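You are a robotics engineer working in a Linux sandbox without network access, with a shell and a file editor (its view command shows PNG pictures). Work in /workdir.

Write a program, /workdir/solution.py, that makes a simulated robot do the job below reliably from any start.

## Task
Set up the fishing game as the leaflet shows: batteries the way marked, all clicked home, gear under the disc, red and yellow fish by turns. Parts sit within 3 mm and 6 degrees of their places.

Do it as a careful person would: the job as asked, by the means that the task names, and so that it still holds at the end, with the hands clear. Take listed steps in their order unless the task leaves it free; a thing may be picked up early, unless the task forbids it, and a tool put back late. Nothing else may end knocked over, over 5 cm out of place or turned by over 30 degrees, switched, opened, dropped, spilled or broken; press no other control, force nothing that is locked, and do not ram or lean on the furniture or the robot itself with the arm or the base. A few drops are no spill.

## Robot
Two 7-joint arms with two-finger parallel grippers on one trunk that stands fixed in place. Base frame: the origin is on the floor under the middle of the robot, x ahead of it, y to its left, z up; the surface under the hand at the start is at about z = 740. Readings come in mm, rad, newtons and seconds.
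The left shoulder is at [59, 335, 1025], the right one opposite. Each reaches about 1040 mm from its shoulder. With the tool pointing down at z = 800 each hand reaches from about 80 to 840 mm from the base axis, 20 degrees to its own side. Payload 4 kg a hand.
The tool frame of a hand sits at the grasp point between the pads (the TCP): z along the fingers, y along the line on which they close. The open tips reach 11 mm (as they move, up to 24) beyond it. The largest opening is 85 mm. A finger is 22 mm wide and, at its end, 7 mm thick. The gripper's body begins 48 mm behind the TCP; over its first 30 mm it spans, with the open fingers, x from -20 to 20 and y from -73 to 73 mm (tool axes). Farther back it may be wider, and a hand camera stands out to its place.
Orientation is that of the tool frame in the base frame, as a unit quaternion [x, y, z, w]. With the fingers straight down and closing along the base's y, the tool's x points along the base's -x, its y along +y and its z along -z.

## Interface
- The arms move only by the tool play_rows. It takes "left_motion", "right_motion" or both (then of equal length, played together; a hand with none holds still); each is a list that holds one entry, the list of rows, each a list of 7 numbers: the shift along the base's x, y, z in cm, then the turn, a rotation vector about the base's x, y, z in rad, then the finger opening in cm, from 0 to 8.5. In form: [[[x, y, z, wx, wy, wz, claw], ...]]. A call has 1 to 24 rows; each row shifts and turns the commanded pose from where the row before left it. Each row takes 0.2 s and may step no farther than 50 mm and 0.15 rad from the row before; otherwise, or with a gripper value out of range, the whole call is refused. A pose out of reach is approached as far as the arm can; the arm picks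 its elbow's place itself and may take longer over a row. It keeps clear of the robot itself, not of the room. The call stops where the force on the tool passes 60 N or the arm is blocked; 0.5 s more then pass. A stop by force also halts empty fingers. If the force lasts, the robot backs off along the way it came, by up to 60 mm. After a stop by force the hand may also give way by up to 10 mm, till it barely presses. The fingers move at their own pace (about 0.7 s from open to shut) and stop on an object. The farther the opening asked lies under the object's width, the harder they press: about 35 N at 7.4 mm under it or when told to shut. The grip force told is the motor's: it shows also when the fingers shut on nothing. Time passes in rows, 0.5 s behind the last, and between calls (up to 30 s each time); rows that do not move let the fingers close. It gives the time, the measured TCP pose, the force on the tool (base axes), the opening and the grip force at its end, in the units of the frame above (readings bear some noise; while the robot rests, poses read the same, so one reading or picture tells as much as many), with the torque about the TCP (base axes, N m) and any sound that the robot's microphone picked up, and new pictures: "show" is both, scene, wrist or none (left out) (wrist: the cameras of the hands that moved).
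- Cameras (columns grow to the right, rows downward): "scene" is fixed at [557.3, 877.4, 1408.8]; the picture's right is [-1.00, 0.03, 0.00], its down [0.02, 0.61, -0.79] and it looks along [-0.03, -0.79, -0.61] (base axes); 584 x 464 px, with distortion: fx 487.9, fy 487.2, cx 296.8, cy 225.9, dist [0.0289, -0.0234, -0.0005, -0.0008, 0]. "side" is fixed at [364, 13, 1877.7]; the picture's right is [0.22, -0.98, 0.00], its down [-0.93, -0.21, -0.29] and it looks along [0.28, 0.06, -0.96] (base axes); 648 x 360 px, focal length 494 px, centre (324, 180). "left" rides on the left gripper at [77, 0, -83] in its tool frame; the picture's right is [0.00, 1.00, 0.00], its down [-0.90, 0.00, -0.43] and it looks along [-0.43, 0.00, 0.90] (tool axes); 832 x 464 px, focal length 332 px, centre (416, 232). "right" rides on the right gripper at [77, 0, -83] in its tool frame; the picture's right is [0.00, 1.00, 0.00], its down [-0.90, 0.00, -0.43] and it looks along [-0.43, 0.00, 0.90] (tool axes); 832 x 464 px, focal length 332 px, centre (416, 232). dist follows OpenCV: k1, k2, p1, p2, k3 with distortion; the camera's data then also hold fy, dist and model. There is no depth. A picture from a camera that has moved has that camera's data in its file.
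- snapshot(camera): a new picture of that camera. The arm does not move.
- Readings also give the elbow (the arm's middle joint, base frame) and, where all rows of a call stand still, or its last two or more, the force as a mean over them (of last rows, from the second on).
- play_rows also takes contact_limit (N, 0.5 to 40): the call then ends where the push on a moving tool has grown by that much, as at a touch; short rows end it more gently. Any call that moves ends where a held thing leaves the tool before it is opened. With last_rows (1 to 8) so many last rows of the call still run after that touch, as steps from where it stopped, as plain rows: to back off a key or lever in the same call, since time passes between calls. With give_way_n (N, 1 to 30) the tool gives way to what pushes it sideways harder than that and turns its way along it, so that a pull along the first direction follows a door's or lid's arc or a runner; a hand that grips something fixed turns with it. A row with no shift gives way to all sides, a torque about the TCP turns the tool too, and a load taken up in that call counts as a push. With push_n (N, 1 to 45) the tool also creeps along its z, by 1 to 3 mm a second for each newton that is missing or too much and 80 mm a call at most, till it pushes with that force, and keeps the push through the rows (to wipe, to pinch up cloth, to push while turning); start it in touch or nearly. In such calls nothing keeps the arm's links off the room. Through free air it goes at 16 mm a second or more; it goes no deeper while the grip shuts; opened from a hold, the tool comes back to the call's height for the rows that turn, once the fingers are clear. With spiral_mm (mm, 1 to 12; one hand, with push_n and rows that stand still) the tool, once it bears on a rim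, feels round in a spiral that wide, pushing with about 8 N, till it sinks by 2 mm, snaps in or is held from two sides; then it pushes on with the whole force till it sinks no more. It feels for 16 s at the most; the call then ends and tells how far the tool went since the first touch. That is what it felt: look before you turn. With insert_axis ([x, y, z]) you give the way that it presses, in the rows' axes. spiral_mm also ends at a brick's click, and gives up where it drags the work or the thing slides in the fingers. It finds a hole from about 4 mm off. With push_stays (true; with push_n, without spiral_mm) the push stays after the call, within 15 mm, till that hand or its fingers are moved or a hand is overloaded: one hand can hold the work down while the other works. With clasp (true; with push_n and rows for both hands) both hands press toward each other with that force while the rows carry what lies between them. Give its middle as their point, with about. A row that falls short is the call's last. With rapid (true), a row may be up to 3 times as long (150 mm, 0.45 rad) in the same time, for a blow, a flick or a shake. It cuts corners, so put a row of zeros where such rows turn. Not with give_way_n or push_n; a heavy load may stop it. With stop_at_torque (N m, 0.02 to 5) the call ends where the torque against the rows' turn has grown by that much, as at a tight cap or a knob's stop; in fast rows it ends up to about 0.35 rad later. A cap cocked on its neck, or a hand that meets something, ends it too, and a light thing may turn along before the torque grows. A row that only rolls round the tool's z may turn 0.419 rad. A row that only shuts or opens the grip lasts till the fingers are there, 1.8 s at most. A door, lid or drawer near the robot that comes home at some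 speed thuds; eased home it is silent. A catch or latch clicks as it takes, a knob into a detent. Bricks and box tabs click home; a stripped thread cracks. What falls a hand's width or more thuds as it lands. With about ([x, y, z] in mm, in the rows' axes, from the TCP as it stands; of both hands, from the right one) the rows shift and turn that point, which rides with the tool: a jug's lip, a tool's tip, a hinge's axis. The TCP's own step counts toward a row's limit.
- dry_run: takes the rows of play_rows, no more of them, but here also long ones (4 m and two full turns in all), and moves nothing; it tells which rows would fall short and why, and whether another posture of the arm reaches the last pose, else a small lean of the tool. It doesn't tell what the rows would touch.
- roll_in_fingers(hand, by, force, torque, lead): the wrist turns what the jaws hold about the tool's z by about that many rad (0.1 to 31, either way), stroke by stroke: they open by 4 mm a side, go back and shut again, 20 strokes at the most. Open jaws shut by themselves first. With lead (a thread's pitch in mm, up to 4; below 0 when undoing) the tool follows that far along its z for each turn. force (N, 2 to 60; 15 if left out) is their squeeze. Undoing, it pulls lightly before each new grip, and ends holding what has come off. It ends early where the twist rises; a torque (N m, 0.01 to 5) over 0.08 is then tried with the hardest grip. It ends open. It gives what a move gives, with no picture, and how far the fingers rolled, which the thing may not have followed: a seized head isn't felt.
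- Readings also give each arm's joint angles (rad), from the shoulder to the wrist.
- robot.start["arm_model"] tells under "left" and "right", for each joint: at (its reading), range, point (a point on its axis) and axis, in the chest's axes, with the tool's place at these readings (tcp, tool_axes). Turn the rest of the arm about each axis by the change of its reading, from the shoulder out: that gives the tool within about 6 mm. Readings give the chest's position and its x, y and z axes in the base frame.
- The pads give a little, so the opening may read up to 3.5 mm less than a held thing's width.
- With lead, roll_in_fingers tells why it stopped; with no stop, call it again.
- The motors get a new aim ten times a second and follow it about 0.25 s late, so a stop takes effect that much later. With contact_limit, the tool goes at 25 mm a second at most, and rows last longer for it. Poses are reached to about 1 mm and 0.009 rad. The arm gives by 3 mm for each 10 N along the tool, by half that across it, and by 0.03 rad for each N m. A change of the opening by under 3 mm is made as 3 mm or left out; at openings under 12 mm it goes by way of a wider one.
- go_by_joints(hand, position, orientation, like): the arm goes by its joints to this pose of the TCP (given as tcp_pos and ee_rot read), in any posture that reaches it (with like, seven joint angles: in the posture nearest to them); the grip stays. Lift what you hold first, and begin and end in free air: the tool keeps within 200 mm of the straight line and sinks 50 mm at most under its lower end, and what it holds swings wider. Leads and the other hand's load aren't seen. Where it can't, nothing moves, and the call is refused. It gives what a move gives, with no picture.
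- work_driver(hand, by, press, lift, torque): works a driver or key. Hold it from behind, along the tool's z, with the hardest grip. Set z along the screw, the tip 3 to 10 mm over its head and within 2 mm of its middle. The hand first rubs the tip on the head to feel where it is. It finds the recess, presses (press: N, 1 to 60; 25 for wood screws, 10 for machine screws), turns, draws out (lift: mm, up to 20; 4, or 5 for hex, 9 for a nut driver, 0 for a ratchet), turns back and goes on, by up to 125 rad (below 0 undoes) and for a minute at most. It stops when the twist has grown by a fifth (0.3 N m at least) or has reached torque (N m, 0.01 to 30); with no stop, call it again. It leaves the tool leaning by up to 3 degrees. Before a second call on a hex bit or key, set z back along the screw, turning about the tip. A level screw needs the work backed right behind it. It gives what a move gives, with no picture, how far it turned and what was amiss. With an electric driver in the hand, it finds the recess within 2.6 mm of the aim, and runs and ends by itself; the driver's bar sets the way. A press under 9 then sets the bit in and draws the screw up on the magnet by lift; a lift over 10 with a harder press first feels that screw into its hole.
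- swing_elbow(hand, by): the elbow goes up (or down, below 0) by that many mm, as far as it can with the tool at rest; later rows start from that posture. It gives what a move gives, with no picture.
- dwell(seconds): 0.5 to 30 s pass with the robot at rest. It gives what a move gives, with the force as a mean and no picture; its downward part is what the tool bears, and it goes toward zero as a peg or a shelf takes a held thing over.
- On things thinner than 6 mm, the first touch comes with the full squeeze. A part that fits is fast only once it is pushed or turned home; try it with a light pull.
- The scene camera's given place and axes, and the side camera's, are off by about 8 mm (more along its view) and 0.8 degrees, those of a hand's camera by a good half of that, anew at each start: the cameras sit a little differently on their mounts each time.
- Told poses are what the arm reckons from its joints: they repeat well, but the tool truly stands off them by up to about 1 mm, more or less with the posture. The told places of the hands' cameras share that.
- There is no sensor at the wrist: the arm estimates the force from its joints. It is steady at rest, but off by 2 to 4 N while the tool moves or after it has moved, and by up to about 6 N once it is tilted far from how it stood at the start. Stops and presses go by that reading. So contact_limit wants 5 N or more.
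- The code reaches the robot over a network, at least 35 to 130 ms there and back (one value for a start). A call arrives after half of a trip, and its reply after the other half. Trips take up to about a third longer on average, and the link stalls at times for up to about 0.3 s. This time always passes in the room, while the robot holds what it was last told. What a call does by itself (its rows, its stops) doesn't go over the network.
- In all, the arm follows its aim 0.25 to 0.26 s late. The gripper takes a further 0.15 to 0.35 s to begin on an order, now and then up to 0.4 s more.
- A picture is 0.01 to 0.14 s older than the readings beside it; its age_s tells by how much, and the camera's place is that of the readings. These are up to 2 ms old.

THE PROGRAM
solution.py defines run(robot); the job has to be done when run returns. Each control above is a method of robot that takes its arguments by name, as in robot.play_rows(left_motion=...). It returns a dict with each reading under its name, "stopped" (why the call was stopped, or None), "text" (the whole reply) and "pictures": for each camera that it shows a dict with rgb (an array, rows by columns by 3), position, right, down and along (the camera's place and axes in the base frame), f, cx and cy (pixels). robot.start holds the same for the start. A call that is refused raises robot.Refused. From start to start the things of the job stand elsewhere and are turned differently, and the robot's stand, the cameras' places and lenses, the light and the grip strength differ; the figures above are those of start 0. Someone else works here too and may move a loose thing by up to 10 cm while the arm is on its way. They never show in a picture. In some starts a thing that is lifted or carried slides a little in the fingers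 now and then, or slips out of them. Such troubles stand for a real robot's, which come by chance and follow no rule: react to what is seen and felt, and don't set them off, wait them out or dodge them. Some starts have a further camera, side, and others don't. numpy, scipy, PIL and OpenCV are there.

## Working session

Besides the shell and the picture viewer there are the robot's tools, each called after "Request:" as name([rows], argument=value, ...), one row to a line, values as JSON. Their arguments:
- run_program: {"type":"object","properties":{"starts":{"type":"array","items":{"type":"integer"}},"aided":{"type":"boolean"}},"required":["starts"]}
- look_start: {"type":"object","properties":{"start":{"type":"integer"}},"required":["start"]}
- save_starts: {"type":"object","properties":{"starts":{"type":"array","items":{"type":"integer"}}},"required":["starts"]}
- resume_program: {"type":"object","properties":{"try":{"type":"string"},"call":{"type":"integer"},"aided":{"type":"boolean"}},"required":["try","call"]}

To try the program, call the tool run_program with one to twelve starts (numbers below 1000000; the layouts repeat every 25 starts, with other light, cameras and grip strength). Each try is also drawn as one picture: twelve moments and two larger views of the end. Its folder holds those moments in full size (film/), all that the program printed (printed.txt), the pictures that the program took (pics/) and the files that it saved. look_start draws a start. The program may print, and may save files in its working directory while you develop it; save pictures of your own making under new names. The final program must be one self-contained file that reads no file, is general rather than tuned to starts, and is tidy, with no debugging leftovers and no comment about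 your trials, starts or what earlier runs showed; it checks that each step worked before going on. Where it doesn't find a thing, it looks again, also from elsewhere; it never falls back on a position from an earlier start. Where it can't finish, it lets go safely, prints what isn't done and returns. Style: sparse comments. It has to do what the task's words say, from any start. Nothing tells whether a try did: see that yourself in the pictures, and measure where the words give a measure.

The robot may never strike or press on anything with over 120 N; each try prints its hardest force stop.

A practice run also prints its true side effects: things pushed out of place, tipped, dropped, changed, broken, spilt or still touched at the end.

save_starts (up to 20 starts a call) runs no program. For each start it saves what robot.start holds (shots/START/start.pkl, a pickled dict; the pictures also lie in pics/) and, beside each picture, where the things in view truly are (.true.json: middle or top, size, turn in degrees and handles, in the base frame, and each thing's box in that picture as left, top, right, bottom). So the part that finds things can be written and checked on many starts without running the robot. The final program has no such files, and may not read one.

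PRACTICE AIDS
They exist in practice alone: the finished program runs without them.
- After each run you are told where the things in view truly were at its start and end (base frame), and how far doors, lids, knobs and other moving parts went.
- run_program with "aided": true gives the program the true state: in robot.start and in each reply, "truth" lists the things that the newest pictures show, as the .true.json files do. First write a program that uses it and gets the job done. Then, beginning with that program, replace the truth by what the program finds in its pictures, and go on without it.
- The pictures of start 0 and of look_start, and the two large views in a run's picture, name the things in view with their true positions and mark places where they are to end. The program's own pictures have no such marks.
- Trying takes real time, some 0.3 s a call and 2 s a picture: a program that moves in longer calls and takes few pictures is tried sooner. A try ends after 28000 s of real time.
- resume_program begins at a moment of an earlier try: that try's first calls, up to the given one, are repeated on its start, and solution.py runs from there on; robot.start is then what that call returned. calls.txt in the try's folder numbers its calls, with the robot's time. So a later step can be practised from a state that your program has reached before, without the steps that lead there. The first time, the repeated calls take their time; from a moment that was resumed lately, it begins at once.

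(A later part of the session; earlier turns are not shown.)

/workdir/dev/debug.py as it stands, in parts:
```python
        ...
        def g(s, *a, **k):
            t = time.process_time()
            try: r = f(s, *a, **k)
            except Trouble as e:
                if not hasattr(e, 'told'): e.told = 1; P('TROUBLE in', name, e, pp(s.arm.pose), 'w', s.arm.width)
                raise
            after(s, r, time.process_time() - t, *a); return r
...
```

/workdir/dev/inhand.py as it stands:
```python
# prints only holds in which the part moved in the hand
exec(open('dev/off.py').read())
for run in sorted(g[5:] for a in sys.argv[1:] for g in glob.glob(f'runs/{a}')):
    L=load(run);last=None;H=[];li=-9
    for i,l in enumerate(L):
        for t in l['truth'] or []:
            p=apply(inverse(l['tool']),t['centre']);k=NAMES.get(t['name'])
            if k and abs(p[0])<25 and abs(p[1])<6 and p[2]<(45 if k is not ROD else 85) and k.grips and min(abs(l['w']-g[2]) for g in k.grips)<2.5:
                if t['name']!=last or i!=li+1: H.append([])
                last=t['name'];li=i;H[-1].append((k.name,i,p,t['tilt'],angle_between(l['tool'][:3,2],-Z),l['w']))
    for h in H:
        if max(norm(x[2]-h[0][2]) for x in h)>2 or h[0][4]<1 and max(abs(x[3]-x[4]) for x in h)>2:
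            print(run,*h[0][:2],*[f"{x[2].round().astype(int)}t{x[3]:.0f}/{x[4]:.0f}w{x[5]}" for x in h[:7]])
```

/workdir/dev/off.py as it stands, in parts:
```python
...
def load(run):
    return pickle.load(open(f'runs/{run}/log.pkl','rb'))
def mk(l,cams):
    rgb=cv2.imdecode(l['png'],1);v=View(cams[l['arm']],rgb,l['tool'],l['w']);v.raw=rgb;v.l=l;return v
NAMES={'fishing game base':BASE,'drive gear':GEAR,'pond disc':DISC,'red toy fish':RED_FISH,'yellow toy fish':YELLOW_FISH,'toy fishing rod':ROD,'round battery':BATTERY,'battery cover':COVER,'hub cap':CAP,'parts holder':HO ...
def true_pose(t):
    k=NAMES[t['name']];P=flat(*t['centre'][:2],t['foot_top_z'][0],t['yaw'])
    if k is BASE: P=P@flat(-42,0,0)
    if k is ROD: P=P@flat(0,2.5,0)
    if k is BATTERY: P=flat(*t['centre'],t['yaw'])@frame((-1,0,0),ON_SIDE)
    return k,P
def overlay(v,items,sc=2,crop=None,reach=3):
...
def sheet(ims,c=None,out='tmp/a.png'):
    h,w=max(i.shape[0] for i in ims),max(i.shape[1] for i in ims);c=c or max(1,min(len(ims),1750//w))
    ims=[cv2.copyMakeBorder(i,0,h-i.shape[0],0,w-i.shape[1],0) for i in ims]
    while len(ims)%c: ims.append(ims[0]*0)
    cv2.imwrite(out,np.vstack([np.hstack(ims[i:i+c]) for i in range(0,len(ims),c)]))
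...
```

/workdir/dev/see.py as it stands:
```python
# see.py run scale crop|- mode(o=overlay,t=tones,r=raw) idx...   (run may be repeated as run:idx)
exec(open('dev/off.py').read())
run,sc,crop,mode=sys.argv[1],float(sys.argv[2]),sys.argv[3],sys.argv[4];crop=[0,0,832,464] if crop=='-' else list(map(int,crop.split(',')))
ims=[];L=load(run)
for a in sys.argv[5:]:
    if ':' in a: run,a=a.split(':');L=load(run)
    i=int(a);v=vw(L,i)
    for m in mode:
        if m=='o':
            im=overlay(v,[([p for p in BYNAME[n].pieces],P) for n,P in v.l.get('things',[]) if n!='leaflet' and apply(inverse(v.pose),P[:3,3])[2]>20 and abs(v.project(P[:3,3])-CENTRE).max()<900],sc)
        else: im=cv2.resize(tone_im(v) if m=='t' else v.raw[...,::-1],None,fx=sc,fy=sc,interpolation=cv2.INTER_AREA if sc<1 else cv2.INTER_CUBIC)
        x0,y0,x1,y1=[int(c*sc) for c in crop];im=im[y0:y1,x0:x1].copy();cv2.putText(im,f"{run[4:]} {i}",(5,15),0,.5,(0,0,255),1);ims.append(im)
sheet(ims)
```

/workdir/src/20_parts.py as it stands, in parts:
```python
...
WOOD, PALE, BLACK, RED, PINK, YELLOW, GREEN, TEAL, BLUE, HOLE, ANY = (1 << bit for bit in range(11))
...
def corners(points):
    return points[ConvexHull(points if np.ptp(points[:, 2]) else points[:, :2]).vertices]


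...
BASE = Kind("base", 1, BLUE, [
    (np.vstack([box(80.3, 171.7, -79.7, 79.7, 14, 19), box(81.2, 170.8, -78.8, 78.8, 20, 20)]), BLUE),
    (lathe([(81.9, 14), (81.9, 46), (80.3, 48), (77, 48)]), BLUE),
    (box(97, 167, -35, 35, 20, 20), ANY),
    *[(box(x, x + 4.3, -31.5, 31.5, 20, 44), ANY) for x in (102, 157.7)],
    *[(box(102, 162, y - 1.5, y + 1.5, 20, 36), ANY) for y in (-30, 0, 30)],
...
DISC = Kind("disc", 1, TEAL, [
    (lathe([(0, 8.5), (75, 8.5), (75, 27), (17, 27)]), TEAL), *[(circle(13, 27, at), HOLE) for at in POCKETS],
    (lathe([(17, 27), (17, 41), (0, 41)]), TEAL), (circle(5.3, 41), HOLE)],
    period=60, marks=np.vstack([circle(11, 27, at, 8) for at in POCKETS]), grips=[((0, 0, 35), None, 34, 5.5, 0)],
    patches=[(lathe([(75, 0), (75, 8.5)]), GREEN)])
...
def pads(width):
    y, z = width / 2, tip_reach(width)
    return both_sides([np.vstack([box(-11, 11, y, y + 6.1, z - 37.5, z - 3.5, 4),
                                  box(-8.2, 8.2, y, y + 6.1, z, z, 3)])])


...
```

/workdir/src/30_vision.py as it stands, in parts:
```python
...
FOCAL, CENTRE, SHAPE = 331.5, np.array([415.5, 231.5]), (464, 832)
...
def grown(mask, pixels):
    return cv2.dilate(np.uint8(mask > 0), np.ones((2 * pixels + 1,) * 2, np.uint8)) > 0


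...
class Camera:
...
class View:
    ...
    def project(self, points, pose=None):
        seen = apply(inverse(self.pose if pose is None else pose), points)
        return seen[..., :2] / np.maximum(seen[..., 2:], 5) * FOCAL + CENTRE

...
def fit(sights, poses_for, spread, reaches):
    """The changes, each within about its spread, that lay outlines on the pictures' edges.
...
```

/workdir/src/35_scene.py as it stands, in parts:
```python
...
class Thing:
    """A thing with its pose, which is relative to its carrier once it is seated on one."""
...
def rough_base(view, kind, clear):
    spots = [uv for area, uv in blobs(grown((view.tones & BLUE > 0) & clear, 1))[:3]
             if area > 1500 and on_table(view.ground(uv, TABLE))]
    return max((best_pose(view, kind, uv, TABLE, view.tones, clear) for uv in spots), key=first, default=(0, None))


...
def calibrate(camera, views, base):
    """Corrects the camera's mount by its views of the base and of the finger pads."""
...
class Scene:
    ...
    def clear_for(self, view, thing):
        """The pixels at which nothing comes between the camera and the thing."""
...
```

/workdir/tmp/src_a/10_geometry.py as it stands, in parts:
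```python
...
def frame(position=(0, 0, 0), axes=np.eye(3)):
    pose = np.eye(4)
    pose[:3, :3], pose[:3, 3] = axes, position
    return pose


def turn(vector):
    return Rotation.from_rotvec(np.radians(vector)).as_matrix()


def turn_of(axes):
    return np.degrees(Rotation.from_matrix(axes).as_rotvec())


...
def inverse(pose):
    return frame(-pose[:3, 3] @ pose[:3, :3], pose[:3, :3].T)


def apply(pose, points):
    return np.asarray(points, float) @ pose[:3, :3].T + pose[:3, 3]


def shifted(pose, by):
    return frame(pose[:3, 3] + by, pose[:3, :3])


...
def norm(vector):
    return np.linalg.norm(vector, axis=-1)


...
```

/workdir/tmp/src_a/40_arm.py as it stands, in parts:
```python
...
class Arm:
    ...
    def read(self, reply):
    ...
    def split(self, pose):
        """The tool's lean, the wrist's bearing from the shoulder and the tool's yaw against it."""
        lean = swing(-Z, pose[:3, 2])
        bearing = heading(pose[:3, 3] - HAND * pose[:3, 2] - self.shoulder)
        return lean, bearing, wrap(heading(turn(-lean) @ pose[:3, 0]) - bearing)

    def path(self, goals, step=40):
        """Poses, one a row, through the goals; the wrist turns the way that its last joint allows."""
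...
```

```bash
cd /workdir && python3 dev/inhand.py '011*' | cut -c1-220 | head -30; grep -h -E "in_place F" runs/011*/out.txt | cut -c1-120; for s in 107 112 114 115 116; do grep -m1 -h -E "in_place F" runs/011_start$s/out.txt | awk -v s=$s '{print "011_start" s ":" substr($2,2)}'; done > tmp/l.txt; python3 dev/see.py 011_start107 1.5 290,120,540,340 rot $(cat tmp/l.txt | head -4)
```

```text
011_start107 red fish 68 [-6  0 22]t0/10w24.1 [-7  0 25]t0/10w24.1 [-6  0 24]t0/10w24.1 [-7  0 24]t0/10w24.1
011_start112 yellow fish 115 [ 1  0 22]t0/0w24.1 [ 0  0 22]t0/0w24.1 [ 0  0 22]t0/0w24.1 [-1  0 14]t1/1w24.1 [-1  0 12]t5/1w24.1 [ 0  0 12]t6/1w24.1 [-1  0 13]t6/1w24.1
011_start112 yellow fish 128 [ 0  0 22]t0/0w24.1 [ 0  0 23]t1/1w24.1 [ 0  0 23]t0/0w24.1 [-2  0 11]t1/0w24.1 [-1  0 10]t1/0w24.1 [-1  0 10]t1/0w24.1 [-1  0 11]t1/0w24.1
011_start114 disc 79 [-6  0 32]t0/0w32.8 [-5  1 32]t0/1w32.8 [-6  0 32]t0/0w32.8 [-3  1 33]t8/1w31.6 [-3  0 32]t7/1w31.6 [-3  0 33]t7/1w31.6 [-4  0 33]t7/1w31.6
011_start114 yellow fish 140 [-7  0 23]t0/10w24.4 [-7  0 23]t1/11w24.4 [-6  0 22]t0/11w24.4 [-7  0 21]t11/0w24.4 [-6  0 21]t0/11w24.4 [-6  0 21]t1/11w24.4 [ 2  0 -6]t2/12w23.5
011_start114 yellow fish 146 [-7  0 33]t2/12w23.5 [ 3  0 -6]t2/12w23.5
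011_start114 yellow fish 147 [-7  0 33]t2/12w23.5 [ 2  0 -7]t2/12w23.5
011_start114 yellow fish 148 [-7 -1 32]t2/12w23.5 [ 1  0 -7]t2/12w23.5
011_start114 yellow fish 149 [-8  1 32]t2/12w23.5 [ 1  1 -7]t2/12w23.5
011_start114 yellow fish 150 [-7  1 33]t2/12w23.5 [ 1  1 -6]t2/12w23.5
011_start114 yellow fish 151 [-8  1 32]t1/12w23.5 [ 2  1 -7]t2/12w23.5
011_start114 yellow fish 152 [-7  1 32]t1/12w23.5 [ 1  1 -6]t2/12w23.5
011_start114 yellow fish 153 [-7  1 33]t3/12w23.5 [ 1  0 -7]t2/12w23.5
011_start114 yellow fish 154 [-7  0 33]t0/12w23.5 [ 2  0 -6]t2/12w23.5
011_start114 yellow fish 155 [-7  1 33]t0/12w23.5 [ 1  1 -6]t2/12w23.5
011_start114 yellow fish 156 [-7  1 32]t1/12w23.5 [ 1  1 -6]t2/12w23.5
011_start114 yellow fish 157 [-7  1 33]t0/12w23.5 [ 1  0 -6]t2/11w23.5
011_start114 yellow fish 158 [-7  1 33]t1/11w23.5 [ 1  0 -6]t2/11w23.5
011_start114 yellow fish 159 [-7  1 33]t1/11w23.5 [ 2  1 -6]t3/11w23.5
011_start114 yellow fish 160 [-7  1 33]t1/11w23.5 [ 2  1 -6]t3/11w23.5
011_start114 yellow fish 161 [-7  1 33]t1/11w23.5 [ 2  1 -6]t3/11w23.5
011_start114 yellow fish 162 [-7  1 33]t0/11w23.5 [ 1  1 -6]t3/11w23.5
011_start114 yellow fish 163 [-7  1 33]t0/11w23.5 [ 1  1 -6]t3/11w23.5
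011_start114 yellow fish 164 [-7  2 33]t1/11w23.5 [ 2  1 -6]t3/10w23.5
011_start114 yellow fish 165 [-7  1 33]t1/10w23.5 [ 2  1 -6]t3/11w23.5
011_start114 yellow fish 166 [-7  1 33]t0/11w23.5 [ 2  1 -6]t3/11w23.5
011_start114 yellow fish 167 [-7  1 33]t0/11w23.5 [ 2  1 -6]t3/11w23.5
011_start114 yellow fish 168 [-7  1 33]t1/11w23.5 [ 2  1 -6]t3/10w23.5
011_start115 yellow fish 79 [ 0  0 22]t0/0w24.1 [ 1  1 22]t0/0w24.1 [ 1  1 22]t0/1w24.1 [ 1  1 20]t4/0w24.1 [ 1  0 20]t4/0w24.1 [ 1  0 19]t3/0w24.1 [ 1  1 19]t3/1w24.1
011_start115 yellow fish 92 [ 0  1 22]t0/0w24.1 [ 0  1 22]t1/0w24.1 [ 0  1 22]t1/0w24.1 [ 1  1 16]t4/0w24.1 [ 0  1 16]t4/1w24.1 [ 0  1 16]t2/0w24.1 [ 0  1 16]t1/0w24.1
416s p72 c157  in_place False (True, np.float64(3.509892645833279)) [587.4 -49.7 774.3] yaw 90 tilt 0
516s p97 c205  in_place False (False, np.float64(0.0)) [619.1  85.7 775.4] yaw -89 tilt 0
754s p136 c268  in_place False (False, np.float64(0.0)) [431.5  21.1 773.9] yaw -84 tilt 0
434s p75 c168  in_place False (False, np.float64(0.0)) [558.5 -11.5 775.5] yaw -17 tilt 0
435s p78 c171  in_place False (False, np.float64(0.0)) [534.4 -69.4 775. ] yaw 4 tilt 0
```

View /workdir/tmp/a.png

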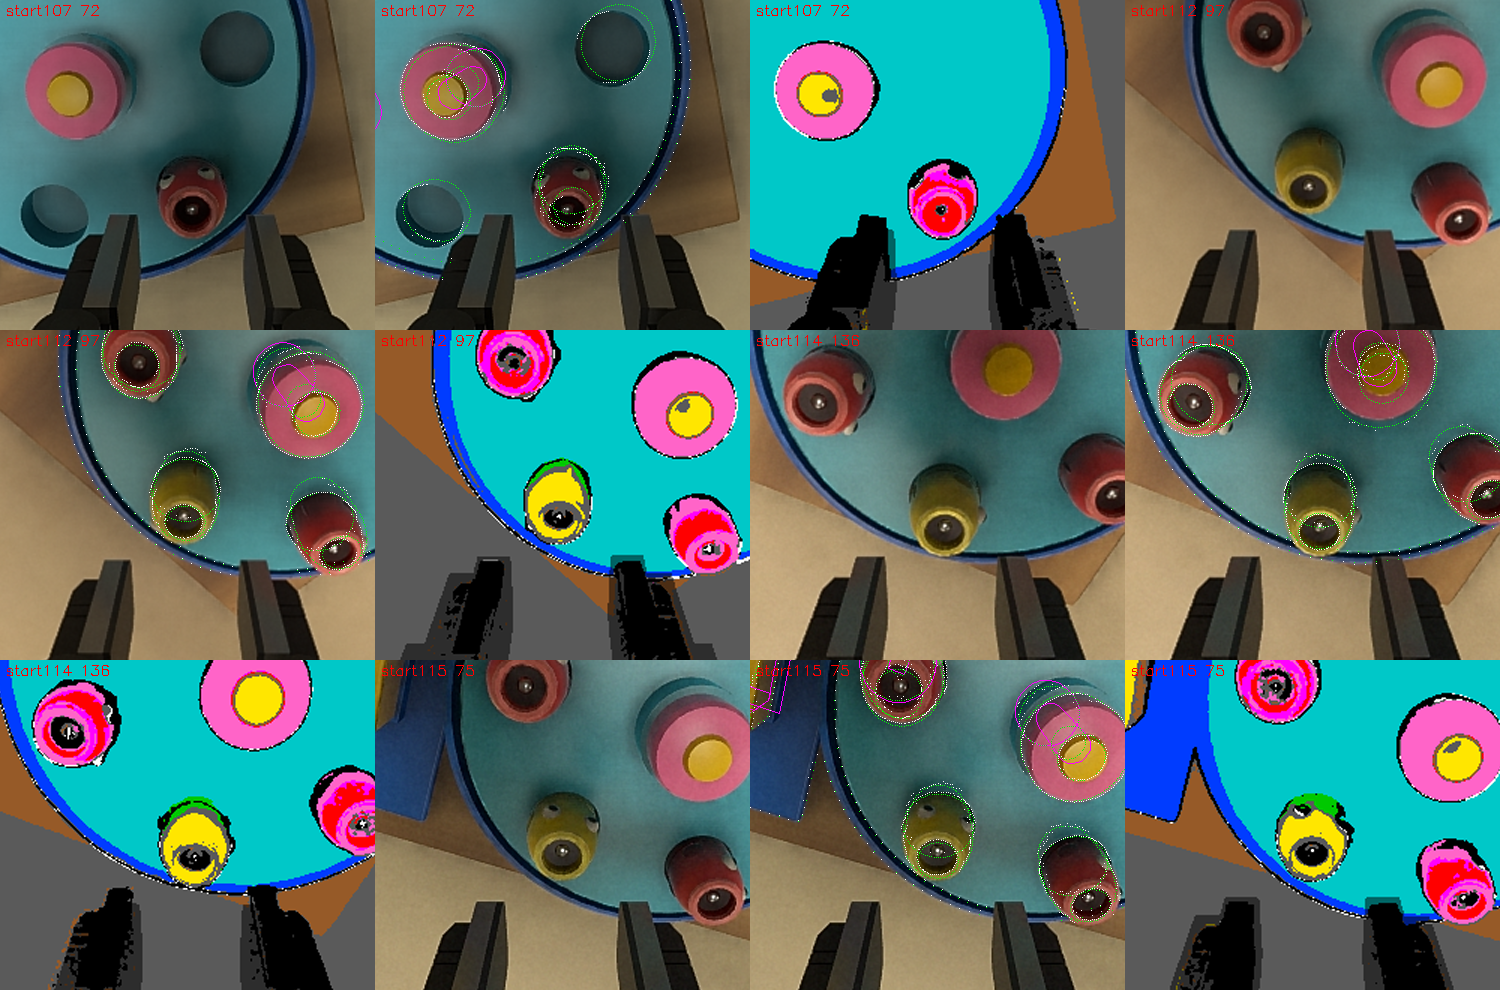

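```bash
cd /workdir && grep -B9 -m1 'in_place F' runs/011_start107/out.txt | cut -c1-220; echo; grep -B9 -m1 'TROUBLE' runs/011_start112/out.txt | cut -c1-200; echo;  grep -B11 -m1 'TROUBLE' runs/011_start114/out.txt | cut -c1-220; echo; grep -A12 'DONE gear' runs/011_start114/out.txt | cut -c1-220; python3 dev/see.py 011_start107 1 - o 71 72 011_start114:79 81
```

```text
384s p65 c143   plan red fish 0.8 (0.5s) left w 24 [753.6 238.7 783.1] yaw 128 tilt 10 -> seat [585.1 -54.5 816.9] yaw 166 tilt 10 | thing [754.5 237.5 740. ] yaw 53 tilt 0 TRUE d[1.5 2.5 0. ] yaw 51.0 tilt 0
389s p66 c144   plan red fish 0.5 (0.1s) left w 24 [755.  232.9 783.1] yaw 126 tilt 10 -> seat [592.3 -57.9 816.7] yaw 167 tilt 10 | thing [755.9 231.7 740. ] yaw 51 tilt 0 TRUE d[ 2.9 -3.3 -0. ] yaw 51.0 tilt 0
396s p68 c148    held 0.79 [ 2.1 -0.4  0.   0.  -0.1  0. ] [757.8 230.6 740.3] yaw 52 tilt 0 TRUE d[ 3.8 -4.5  0.3] yaw 51.0 tilt 0
398s p68 c149  took w 24.1 pre 0.91
402s p69 c150    held 0.75 [ 1.4  0.1  0.1 -0.1 -0.2 -0. ] [595.2 -60.3 839.3] yaw 91 tilt 1 TRUE d[ 7.3 -1.5  3.3] yaw 87.0 tilt 0
405s p70 c151    held 0.72 [-0.1  0.   0.1 -0.1 -0.1 -0. ] [588.5 -49.7 838.7] yaw 90 tilt 0 TRUE d[ 6.6 -1.7  2.7] yaw 86.0 tilt 0
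406s p71 c152    held 0.71 [-0.1 -0.2  0.   0.1 -0.1  0. ] [588.1 -49.5 802.7] yaw 87 tilt 0 TRUE d[ 7.2 -1.7  2.7] yaw 85.0 tilt 0
406s p71 c152   lined 0.0 [188.0, 0.71] [633.6 -21.1 739.2] yaw 91 tilt 0 TRUE d[ 1.4  1.7 -0.2] yaw 90.0 tilt 0
416s p72 c157  put red fish short 2.0 TRUE d[ 6.  -3.3 -0.7] yaw 88.0 tilt 0
416s p72 c157  in_place False (True, np.float64(3.509892645833279)) [587.4 -49.7 774.3] yaw 90 tilt 0

354s p62 c136    held 0.91 [-0.  -0.   0.1 -0.  -0.1 -0. ] [783.9 227.6 739.9] yaw -104 tilt 0 TRUE d[-0.  -0.4 -0.1] yaw -96.0 tilt 0
356s p62 c137  took w 24.1 pre 0.95
360s p63 c138    held 0.8 [ 0.2 -0.1  0.   0.1  0.   0. ] [667.6  59.3 839.8] yaw -91 tilt 0 TRUE d[-0.3  0.2 -0.2] yaw -83.0 tilt 0
360s p63 c138    scene -rod[ 514. -249.  756.]
362s p64 c139    held 0.81 [-0.2  0.   0.  -0.  -0.1 -0. ] [666.5  58.1 803.4] yaw -91 tilt 0 TRUE d[-0.3  0.1  0.4] yaw -82.0 tilt 0
365s p65 c140    held 0.69 [ 0.1 -0.1  0.   0.   0.1  0. ] [666.6  58.5 839.4] yaw -62 tilt 0 TRUE d[-0.5 -0.6 -0.6] yaw -53.0 tilt 0
366s p66 c141    held 0.79 [-0.1  0.   0.  -0.  -0.1 -0. ] [667.9  58.  802.8] yaw -61 tilt 0 TRUE d[-1.  -1.  -0.2] yaw -53.0 tilt 0
370s p67 c142    held 0.69 [-0.   0.1  0.   0.   0.   0. ] [667.9  58.4 839.8] yaw -21 tilt 0 TRUE d[ 0.  -0.6 -0.2] yaw -13.0 tilt 0
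372s p68 c143    held 0.72 [-0.1  0.   0.  -0.  -0.  -0. ] [667.8  58.7 804. ] yaw -21 tilt 0 TRUE d[-0.3 -0.4 -0. ] yaw -13.0 tilt 0
372s p68 c143 TROUBLE in line_up the red fish cannot be lined up as it is held [667.2  57.3 846.9] yaw -111 tilt 10 w 24.1

310s p55 c98    scene -base[431. -63. 777.] -battery[ 446. -152.  773.] -battery[ 417. -152.  773.] -cover[ 432. -152.  786.]
313s p56 c99    scene +base[431. -67. 777.]t0 +battery[ 446. -157.  773.]t90 +battery[ 416. -156.  773.]t90 +cover[ 431. -157.  786.]t0
313s p56 c99   plan gear 1.6 (0.3s) right w 26.7 [ 593.2 -428.4  766.9] yaw 155 tilt 0 -> seat [431.2 -83.1 786.9] yaw 90 tilt 0 | thing [ 593.2 -428.4  740. ] yaw -25 tilt 0 TRUE d[-1.8 -0.4  0.5] yaw 153.0 tilt 0
317s p57 c100    scene -base[431. -61. 777.] -battery[ 446. -151.  773.] -battery[ 417. -151.  773.] -cover[ 432. -151.  786.]
321s p58 c101    scene +base[431. -67. 777.]t0 +battery[ 445. -157.  773.]t90 +battery[ 416. -157.  773.]t90 +cover[ 431. -157.  786.]t0
321s p58 c101   plan gear 1.8 (0.3s) right w 26.7 [ 593.2 -428.2  766.9] yaw 154 tilt 0 -> seat [430.9 -83.3 786.9] yaw 90 tilt 0 | thing [ 593.2 -428.2  740. ] yaw -26 tilt 0 TRUE d[-1.8 -0.2  0.5] yaw 153.0 tilt 0
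324s p59 c102    scene -base[431. -62. 777.] -battery[ 446. -151.  773.] -battery[ 417. -151.  773.] -cover[ 432. -152.  786.]
328s p60 c103    scene +base[431. -67. 777.]t0 +battery[ 445. -157.  773.]t90 +battery[ 416. -156.  773.]t90 +cover[ 430. -157.  786.]t0
328s p60 c103   plan gear 1.8 (0.3s) right w 26.7 [ 593.1 -428.2  766.9] yaw 154 tilt 0 -> seat [430.9 -83.2 786.9] yaw 90 tilt 0 | thing [ 593.1 -428.2  740. ] yaw -26 tilt 0 TRUE d[-1.9 -0.2  0.5] yaw 153.0 tilt 0
331s p61 c104    scene -rod[ 540. -347.  820.]
331s p61 c104   plan gear 1.5 (0.2s) right w 26.7 [ 594.2 -428.4  766.9] yaw 154 tilt 0 -> seat [430.3 -78.5 787.1] yaw 91 tilt 0 | thing [ 594.2 -428.4  740. ] yaw -26 tilt 0 TRUE d[-0.8 -0.4  0.5] yaw 153.0 tilt 0
334s p62 c105 TROUBLE in approach no hand can take the gear [ 593.7 -428.8  821.5] yaw 154 tilt 0 w 40.0

385s p74 c124 DONE gear cpu 26
396s p76 c126    scene -rod[ 546. -352.  833.] +disc[564. 208. 761.]t0
399s p76 c127 swing_elbow {'hand': 'right', 'by': 200}
399s p76 c127    TEXT right hand out of reach, approached as far as the arm can: row 1
399s p76 c127   plan disc 0.5 (0.1s) left w 34 [564.2 207.7 792.8] yaw 86 tilt 0 -> seat [437.7 -32.3 815.6] yaw 76 tilt 0 | thing [564.2 207.7 740.1] yaw -19 tilt 0 TRUE d[-2.8 -1.3  0.6] yaw -80.0 tilt 0
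409s p77 c129    scene -red fish[716. 290. 760.] -yellow fish[622. 436. 760.] +red fish[720. 260. 760.]t0 +red fish[567. 401. 760.]t0 +yellow fish[623. 346. 760.]t0 +rod[ 549. -358.  820.]t0
412s p77 c130 swing_elbow {'hand': 'left', 'by': 200}
412s p77 c130    TEXT left hand out of reach, approached as far as the arm can: row 1
412s p77 c130   plan disc 0.1 (0.1s) left w 34 [567.2 204.  792.8] yaw 85 tilt 0 -> seat [437.7 -32.2 815.6] yaw 76 tilt 0 | thing [567.2 204.  740. ] yaw -20 tilt 0 TRUE d[ 0.2 -5.   0.5] yaw -80.0 tilt 0
420s p79 c134    held 0.9 [ 1.6 -0.  -0.   0.  -0.4 -0. ] [566.7 202.5 740.1] yaw -20 tilt 0 TRUE d[-0.3 -6.6 -0.4] yaw -80.0 tilt 0
422s p79 c135  took w 32.8 pre 0.99
426s p80 c136    held 0.97 [-0.1 -0.  -0.1  0.  -0.4 -0. ] [437.2 -32.7 831.3] yaw -29 tilt 1 TRUE d[-0.8 -5.9 -0.2] yaw -89.0 tilt 0
426s p80 c136    scene -yellow fish[736. 158. 760.]
```

View /workdir/tmp/a.png

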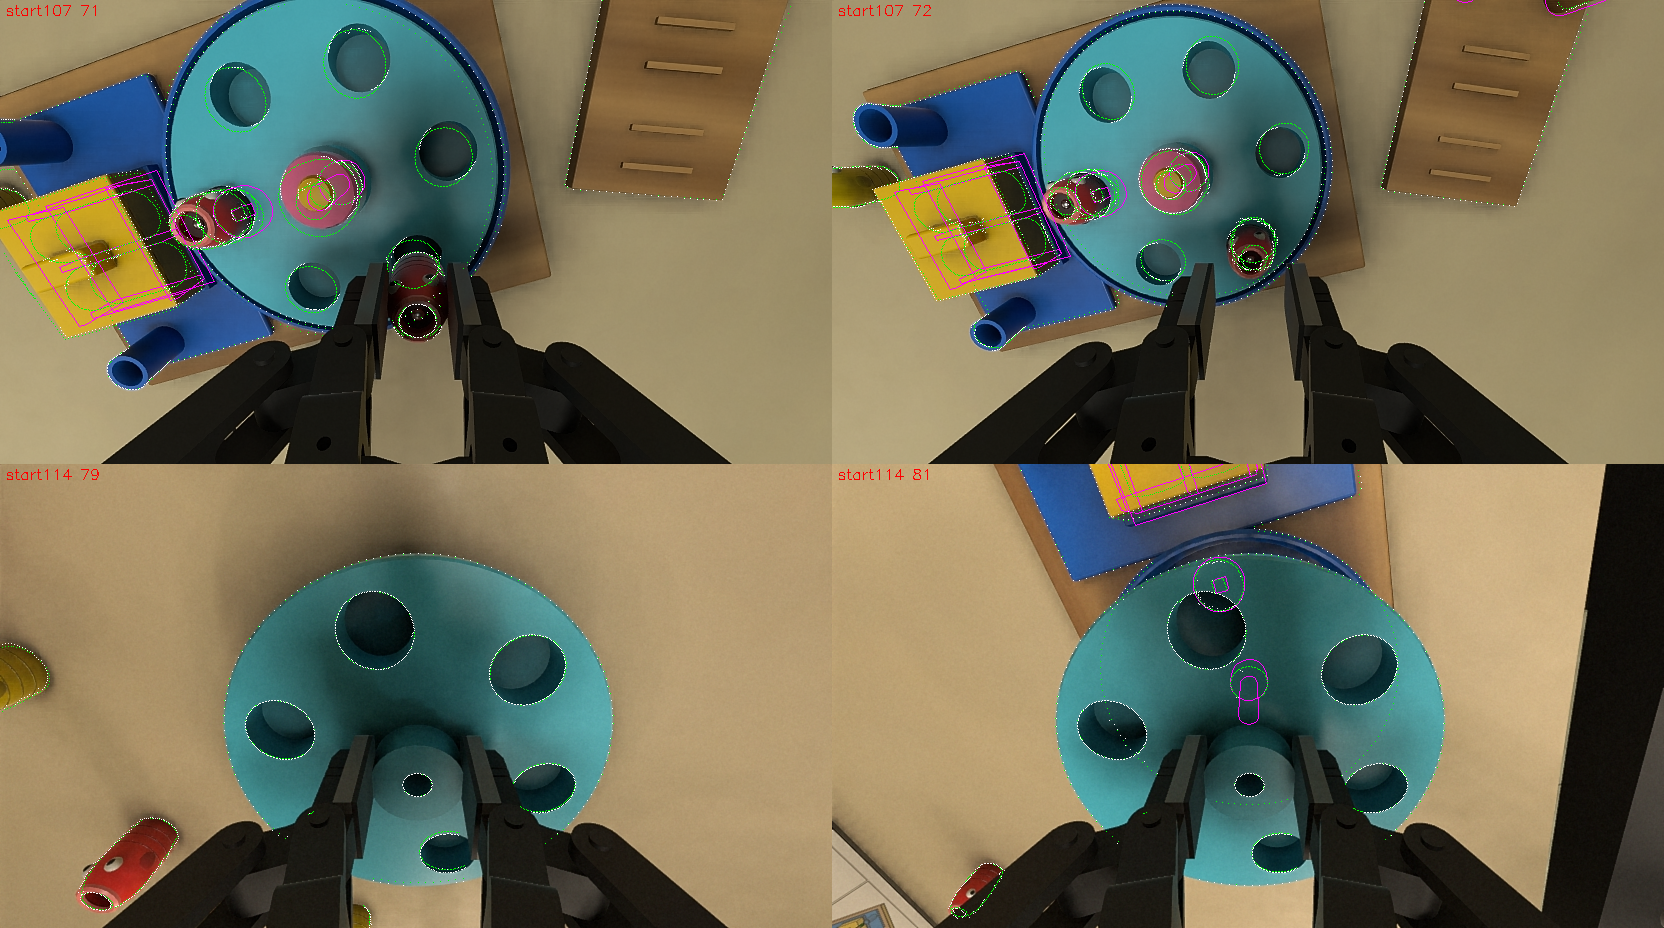

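```bash
cd /workdir && cat > dev/cal.py <<'E'
exec(open('dev/off.py').read())
import os
REF=pickle.load(open('tmp/ref.pkl','rb')) if os.path.exists('tmp/ref.pkl') else {}
def reference(L,arm):
    idx=[i for i,l in enumerate(L) if l['arm']==arm and any(t['name']=='fishing game base' for t in l['truth'])][:40]
    c=Camera();c.gain=next(l['gain'] for l in L if l['arm']==arm and 'gain' in l);V=[mk(L[i],{arm:c}) for i in idx];mount=c.mount
    items=[]
    for v in V:
        S=Scene();S.things=[Thing(*true_pose(t)) for t in v.l['truth'] if t['name'] in NAMES]
        for th in S.things:
            if th.kind is BASE: th.place[2,3]=740
            if th.kind is DISC and th.place[2,3]<742: th.place[2,3]=740
            if th.kind in(BASE,DISC) and th.place[2,3]==740 and norm(v.project(th.middle)-CENTRE)<330: items.append(((v,th.kind.pieces,~grown(~S.clear_for(v,th),12),1),th.pose))
    def pf(ch):
        undo=mount@inverse(mount@frame(ch[:3],turn(ch[3:6])))
        return [s[0].tool@undo@inverse(s[0].tool)@shifted(P,ch[6:9]) for s,P in items]
    ch=fit([s for s,P in items],pf,[9,9,9,2,2,2,1,1,.5],(30,20,12,6,3,3))
    return mount@frame(ch[:3],turn(ch[3:6])),ch
ims=[]
for run in sorted(g[5:] for a in sys.argv[1:] for g in glob.glob(f'runs/{a}')):
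    L=load(run)
    for arm in('left','right'):
        if (run,arm) not in REF: REF[run,arm]=reference(L,arm);pickle.dump(REF,open('tmp/ref.pkl','wb'))
        M,ch=REF[run,arm];n=int([x for x in open(f'runs/{run}/out.txt') if 'calibrated '+arm in x][0].split()[1][1:])
        c=Camera();mk(L[arm=='right'],{arm:c});V=[mk(l,{arm:c}) for l in L[n-2:n+1]]
        m,b=max((rough_base(v,BASE,v.clear) for v in V),key=first);calibrate(c,V,b)
        D=c.mount@inverse(M);e=[apply(D,p)-p for p in(np.array([0,0,20.]),np.array([0,0,90.]))]
        used=next(l['mount'] for l in L if l['arm']==arm and 'mount' in l)
        print(run,arm[0],n,c.calibrated,'ref',ch.round(1),'err',*np.round(e,1),turn_of(D[:3,:3]).round(1),'used',norm(apply(used@inverse(M),[0,0,20])-[0,0,20]).round(1))
        if norm(e[0])>2.5: ims.append(overlay(V[1],[([(corners(p),HOLE) for p in pads(V[1].width)],V[1].tool,np.arange(464)[:,None]+np.zeros(832)<335)],2,[416,320,420,160]))
if ims: sheet(ims[:8])
E
time python3 dev/cal.py '011*' '010*'
```

```text
010_start11 l 6 False ref [ 5.3 -0.6  2.1 -0.1 -0.2  0.7  1.2  0.4  0.4] err [ 0.5 -4.5 -2. ] [ 0.6 -4.6 -2. ] [ 0.1  0.1 -0.7] used 0.9
010_start11 r 9 True ref [-3.9 -4.9 -0.1  0.2  0.3 -0.   0.7  0.3 -0.3] err [-0.6  0.1 -0.6] [-0.4  0.1 -0.6] [-0.   0.2 -0.2] used 0.9
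010_start2 l 6 False ref [-0.5  2.6 -3.3  0.2 -0.2 -0.3 -0.3  0.3  0.6] err [0.5 0.8 3.8] [0.2 1.2 3.8] [-0.3 -0.2  0.2] used 0.9
010_start2 r 9 True ref [ 4.  -3.4  5.   0.2  0.4  0.2 -0.4 -0.  -0.1] err [-0.6 -0.1  0.2] [-0.4 -0.   0.2] [-0.   0.2 -0. ] used 0.6
010_start4 l 6 False ref [-5.9 -3.5  1.5 -0.6 -0.1 -0.8  0.2  0.3  0. ] err [-1.6  5.7 -2.1] [-0.9  6.2 -2.1] [-0.5  0.6  0.7] used 1.1
010_start4 r 9 True ref [-1.9 -7.1  4.8  0.  -0.1 -0.   0.4 -0.1  0.2] err [-0.5  0.3  0. ] [-0.4  0.3  0. ] [0.  0.1 0.2] used 0.6
010_start5 l 6 True ref [ 0.6  0.9 -0.2  0.2  0.1  0.3 -0.4  0.5 -0.2] err [-0.2 -0.2  0.3] [-0.1 -0.4  0.3] [ 0.1  0.1 -0.2] used 0.4
010_start5 r 9 True ref [-1.6 -0.7 -8.8 -0.  -0.4  0.1  0.3  0.5 -0.2] err [0.2 3.5 0.4] [0.1 1.9 0.4] [ 1.3 -0.1 -0.8] used 0.5
010_start6 l 6 True ref [-3.3 -1.  -3.7 -0.1 -0.2 -0.5  0.6  1.2 -0. ] err [-0.5  0.2  0.2] [-0.4  0.1  0.2] [0.  0.1 0.2] used 0.5
010_start6 r 9 True ref [ 2.9 -0.7 -3.  -0.5  0.4 -0.6 -0.7  0.5  1. ] err [ 0.1 -0.5  1.4] [ 0.2 -0.4  1.4] [-0.1  0.   0.5] used 1.4
010_start9 l 6 True ref [ -2.4   5.4 -10.3  -0.4  -0.4   0.2   0.3  -0.2   0.1] err [0.5 3.5 0.3] [0.4 2.2 0.2] [ 1.1 -0.1 -0.3] used 0.2
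010_start9 r 9 True ref [ 0.8  0.2 -1.4 -0.2  0.4 -0.4  0.4 -0.3 -0.5] err [-0.4 -0.1 -0.7] [-0.3 -0.2 -0.7] [0.  0.1 0.1] used 0.9
011_start107 l 9 True ref [ 0.   3.  -2.6 -0.2 -0.5  0.1  0.1 -0.   0.1] err [5.5 0.1 0.5] [3.3 0.  0.4] [ 0.1 -1.9 -0.9] used 5.6
011_start107 r 12 True ref [ 1.  -1.9  1.4  0.4 -0.5  0.6  0.7 -0.6  0.5] err [-0.2 -0.2  0.5] [-0.1 -0.3  0.5] [ 0.1  0.1 -0.2] used 0.6
011_start112 l 6 True ref [ 1.1 -1.4 -7.5 -0.1 -0.1 -0.1 -0.3 -0.5 -0.3] err [-0.5  0.1  0.2] [-0.4  0.2  0.2] [-0.1  0.1  0.1] used 0.6
011_start112 r 9 True ref [-0.5 -3.5 -2.4  0.1 -0.4  0.4 -0.6  0.   0.1] err [-1.   0.2  1. ] [-0.7 -0.1  1. ] [ 0.2  0.2 -0.1] used 1.4
011_start114 l 9 True ref [ 0.8  1.1  1.8  0.2 -0.5 -0.3  0.2 -0.9  0. ] err [ 5.9 -0.3 -0.3] [ 3.8 -0.2 -0.3] [-0.1 -1.7  0.3] used 5.9
011_start114 r 15 True ref [ 0.8 -0.8 12.  -0.2 -0.5  0.2 -0.2 -0.4  0.5] err [5.6 0.  0.4] [3.4 0.1 0.3] [-0.1 -1.8 -0.4] used 5.6
011_start115 l 6 True ref [ 0.4 -4.  -0.3 -0.5  0.1 -0.4  1.  -1.   0. ] err [-0.1 -0.3 -0.1] [-0.1 -0.2 -0.1] [-0.1  0.   0.4] used 0.3
011_start115 r 9 True ref [ 0.2 -3.4 -6.2  0.6 -0.3 -0.1  0.3 -0.9 -0. ] err [-0.3  0.  -0.2] [-0.3  0.  -0.2] [ 0.  -0.   0.2] used 0.4
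011_start116 l 6 True ref [ 4.1  2.1  7.   0.3 -0.3  0.4  0.4  0.2  0.5] err [-0.7  0.4  0.3] [-0.5  0.4  0.3] [ 0.   0.2 -0.4] used 0.8
011_start116 r 9 True ref [ 2.3 -0.9 -2.1 -0.5  0.1  0.4  0.5  0.3  0.7] err [-0.7 -0.2  0.7] [-0.6 -0.3  0.7] [ 0.1  0.1 -0.3] used 1.0
011_start118 l 6 True ref [-0.8 -0.6 -2.9 -0.4 -0.3  0.6  0.1 -0.3 -0.3] err [-0.4  0.   0.1] [-0.2  0.   0.1] [-0.   0.1 -0. ] used 0.4
011_start118 r 9 True ref [ 0.1 -1.7  0.9  0.1 -0.2 -0.1  0.5 -0.4  0.3] err [-0.2  0.2  0.1] [-0.1  0.1  0.1] [0.1 0.1 0. ] used 0.3
real	1m48.451s
user	2m3.041s
sys	0m1.805s
```

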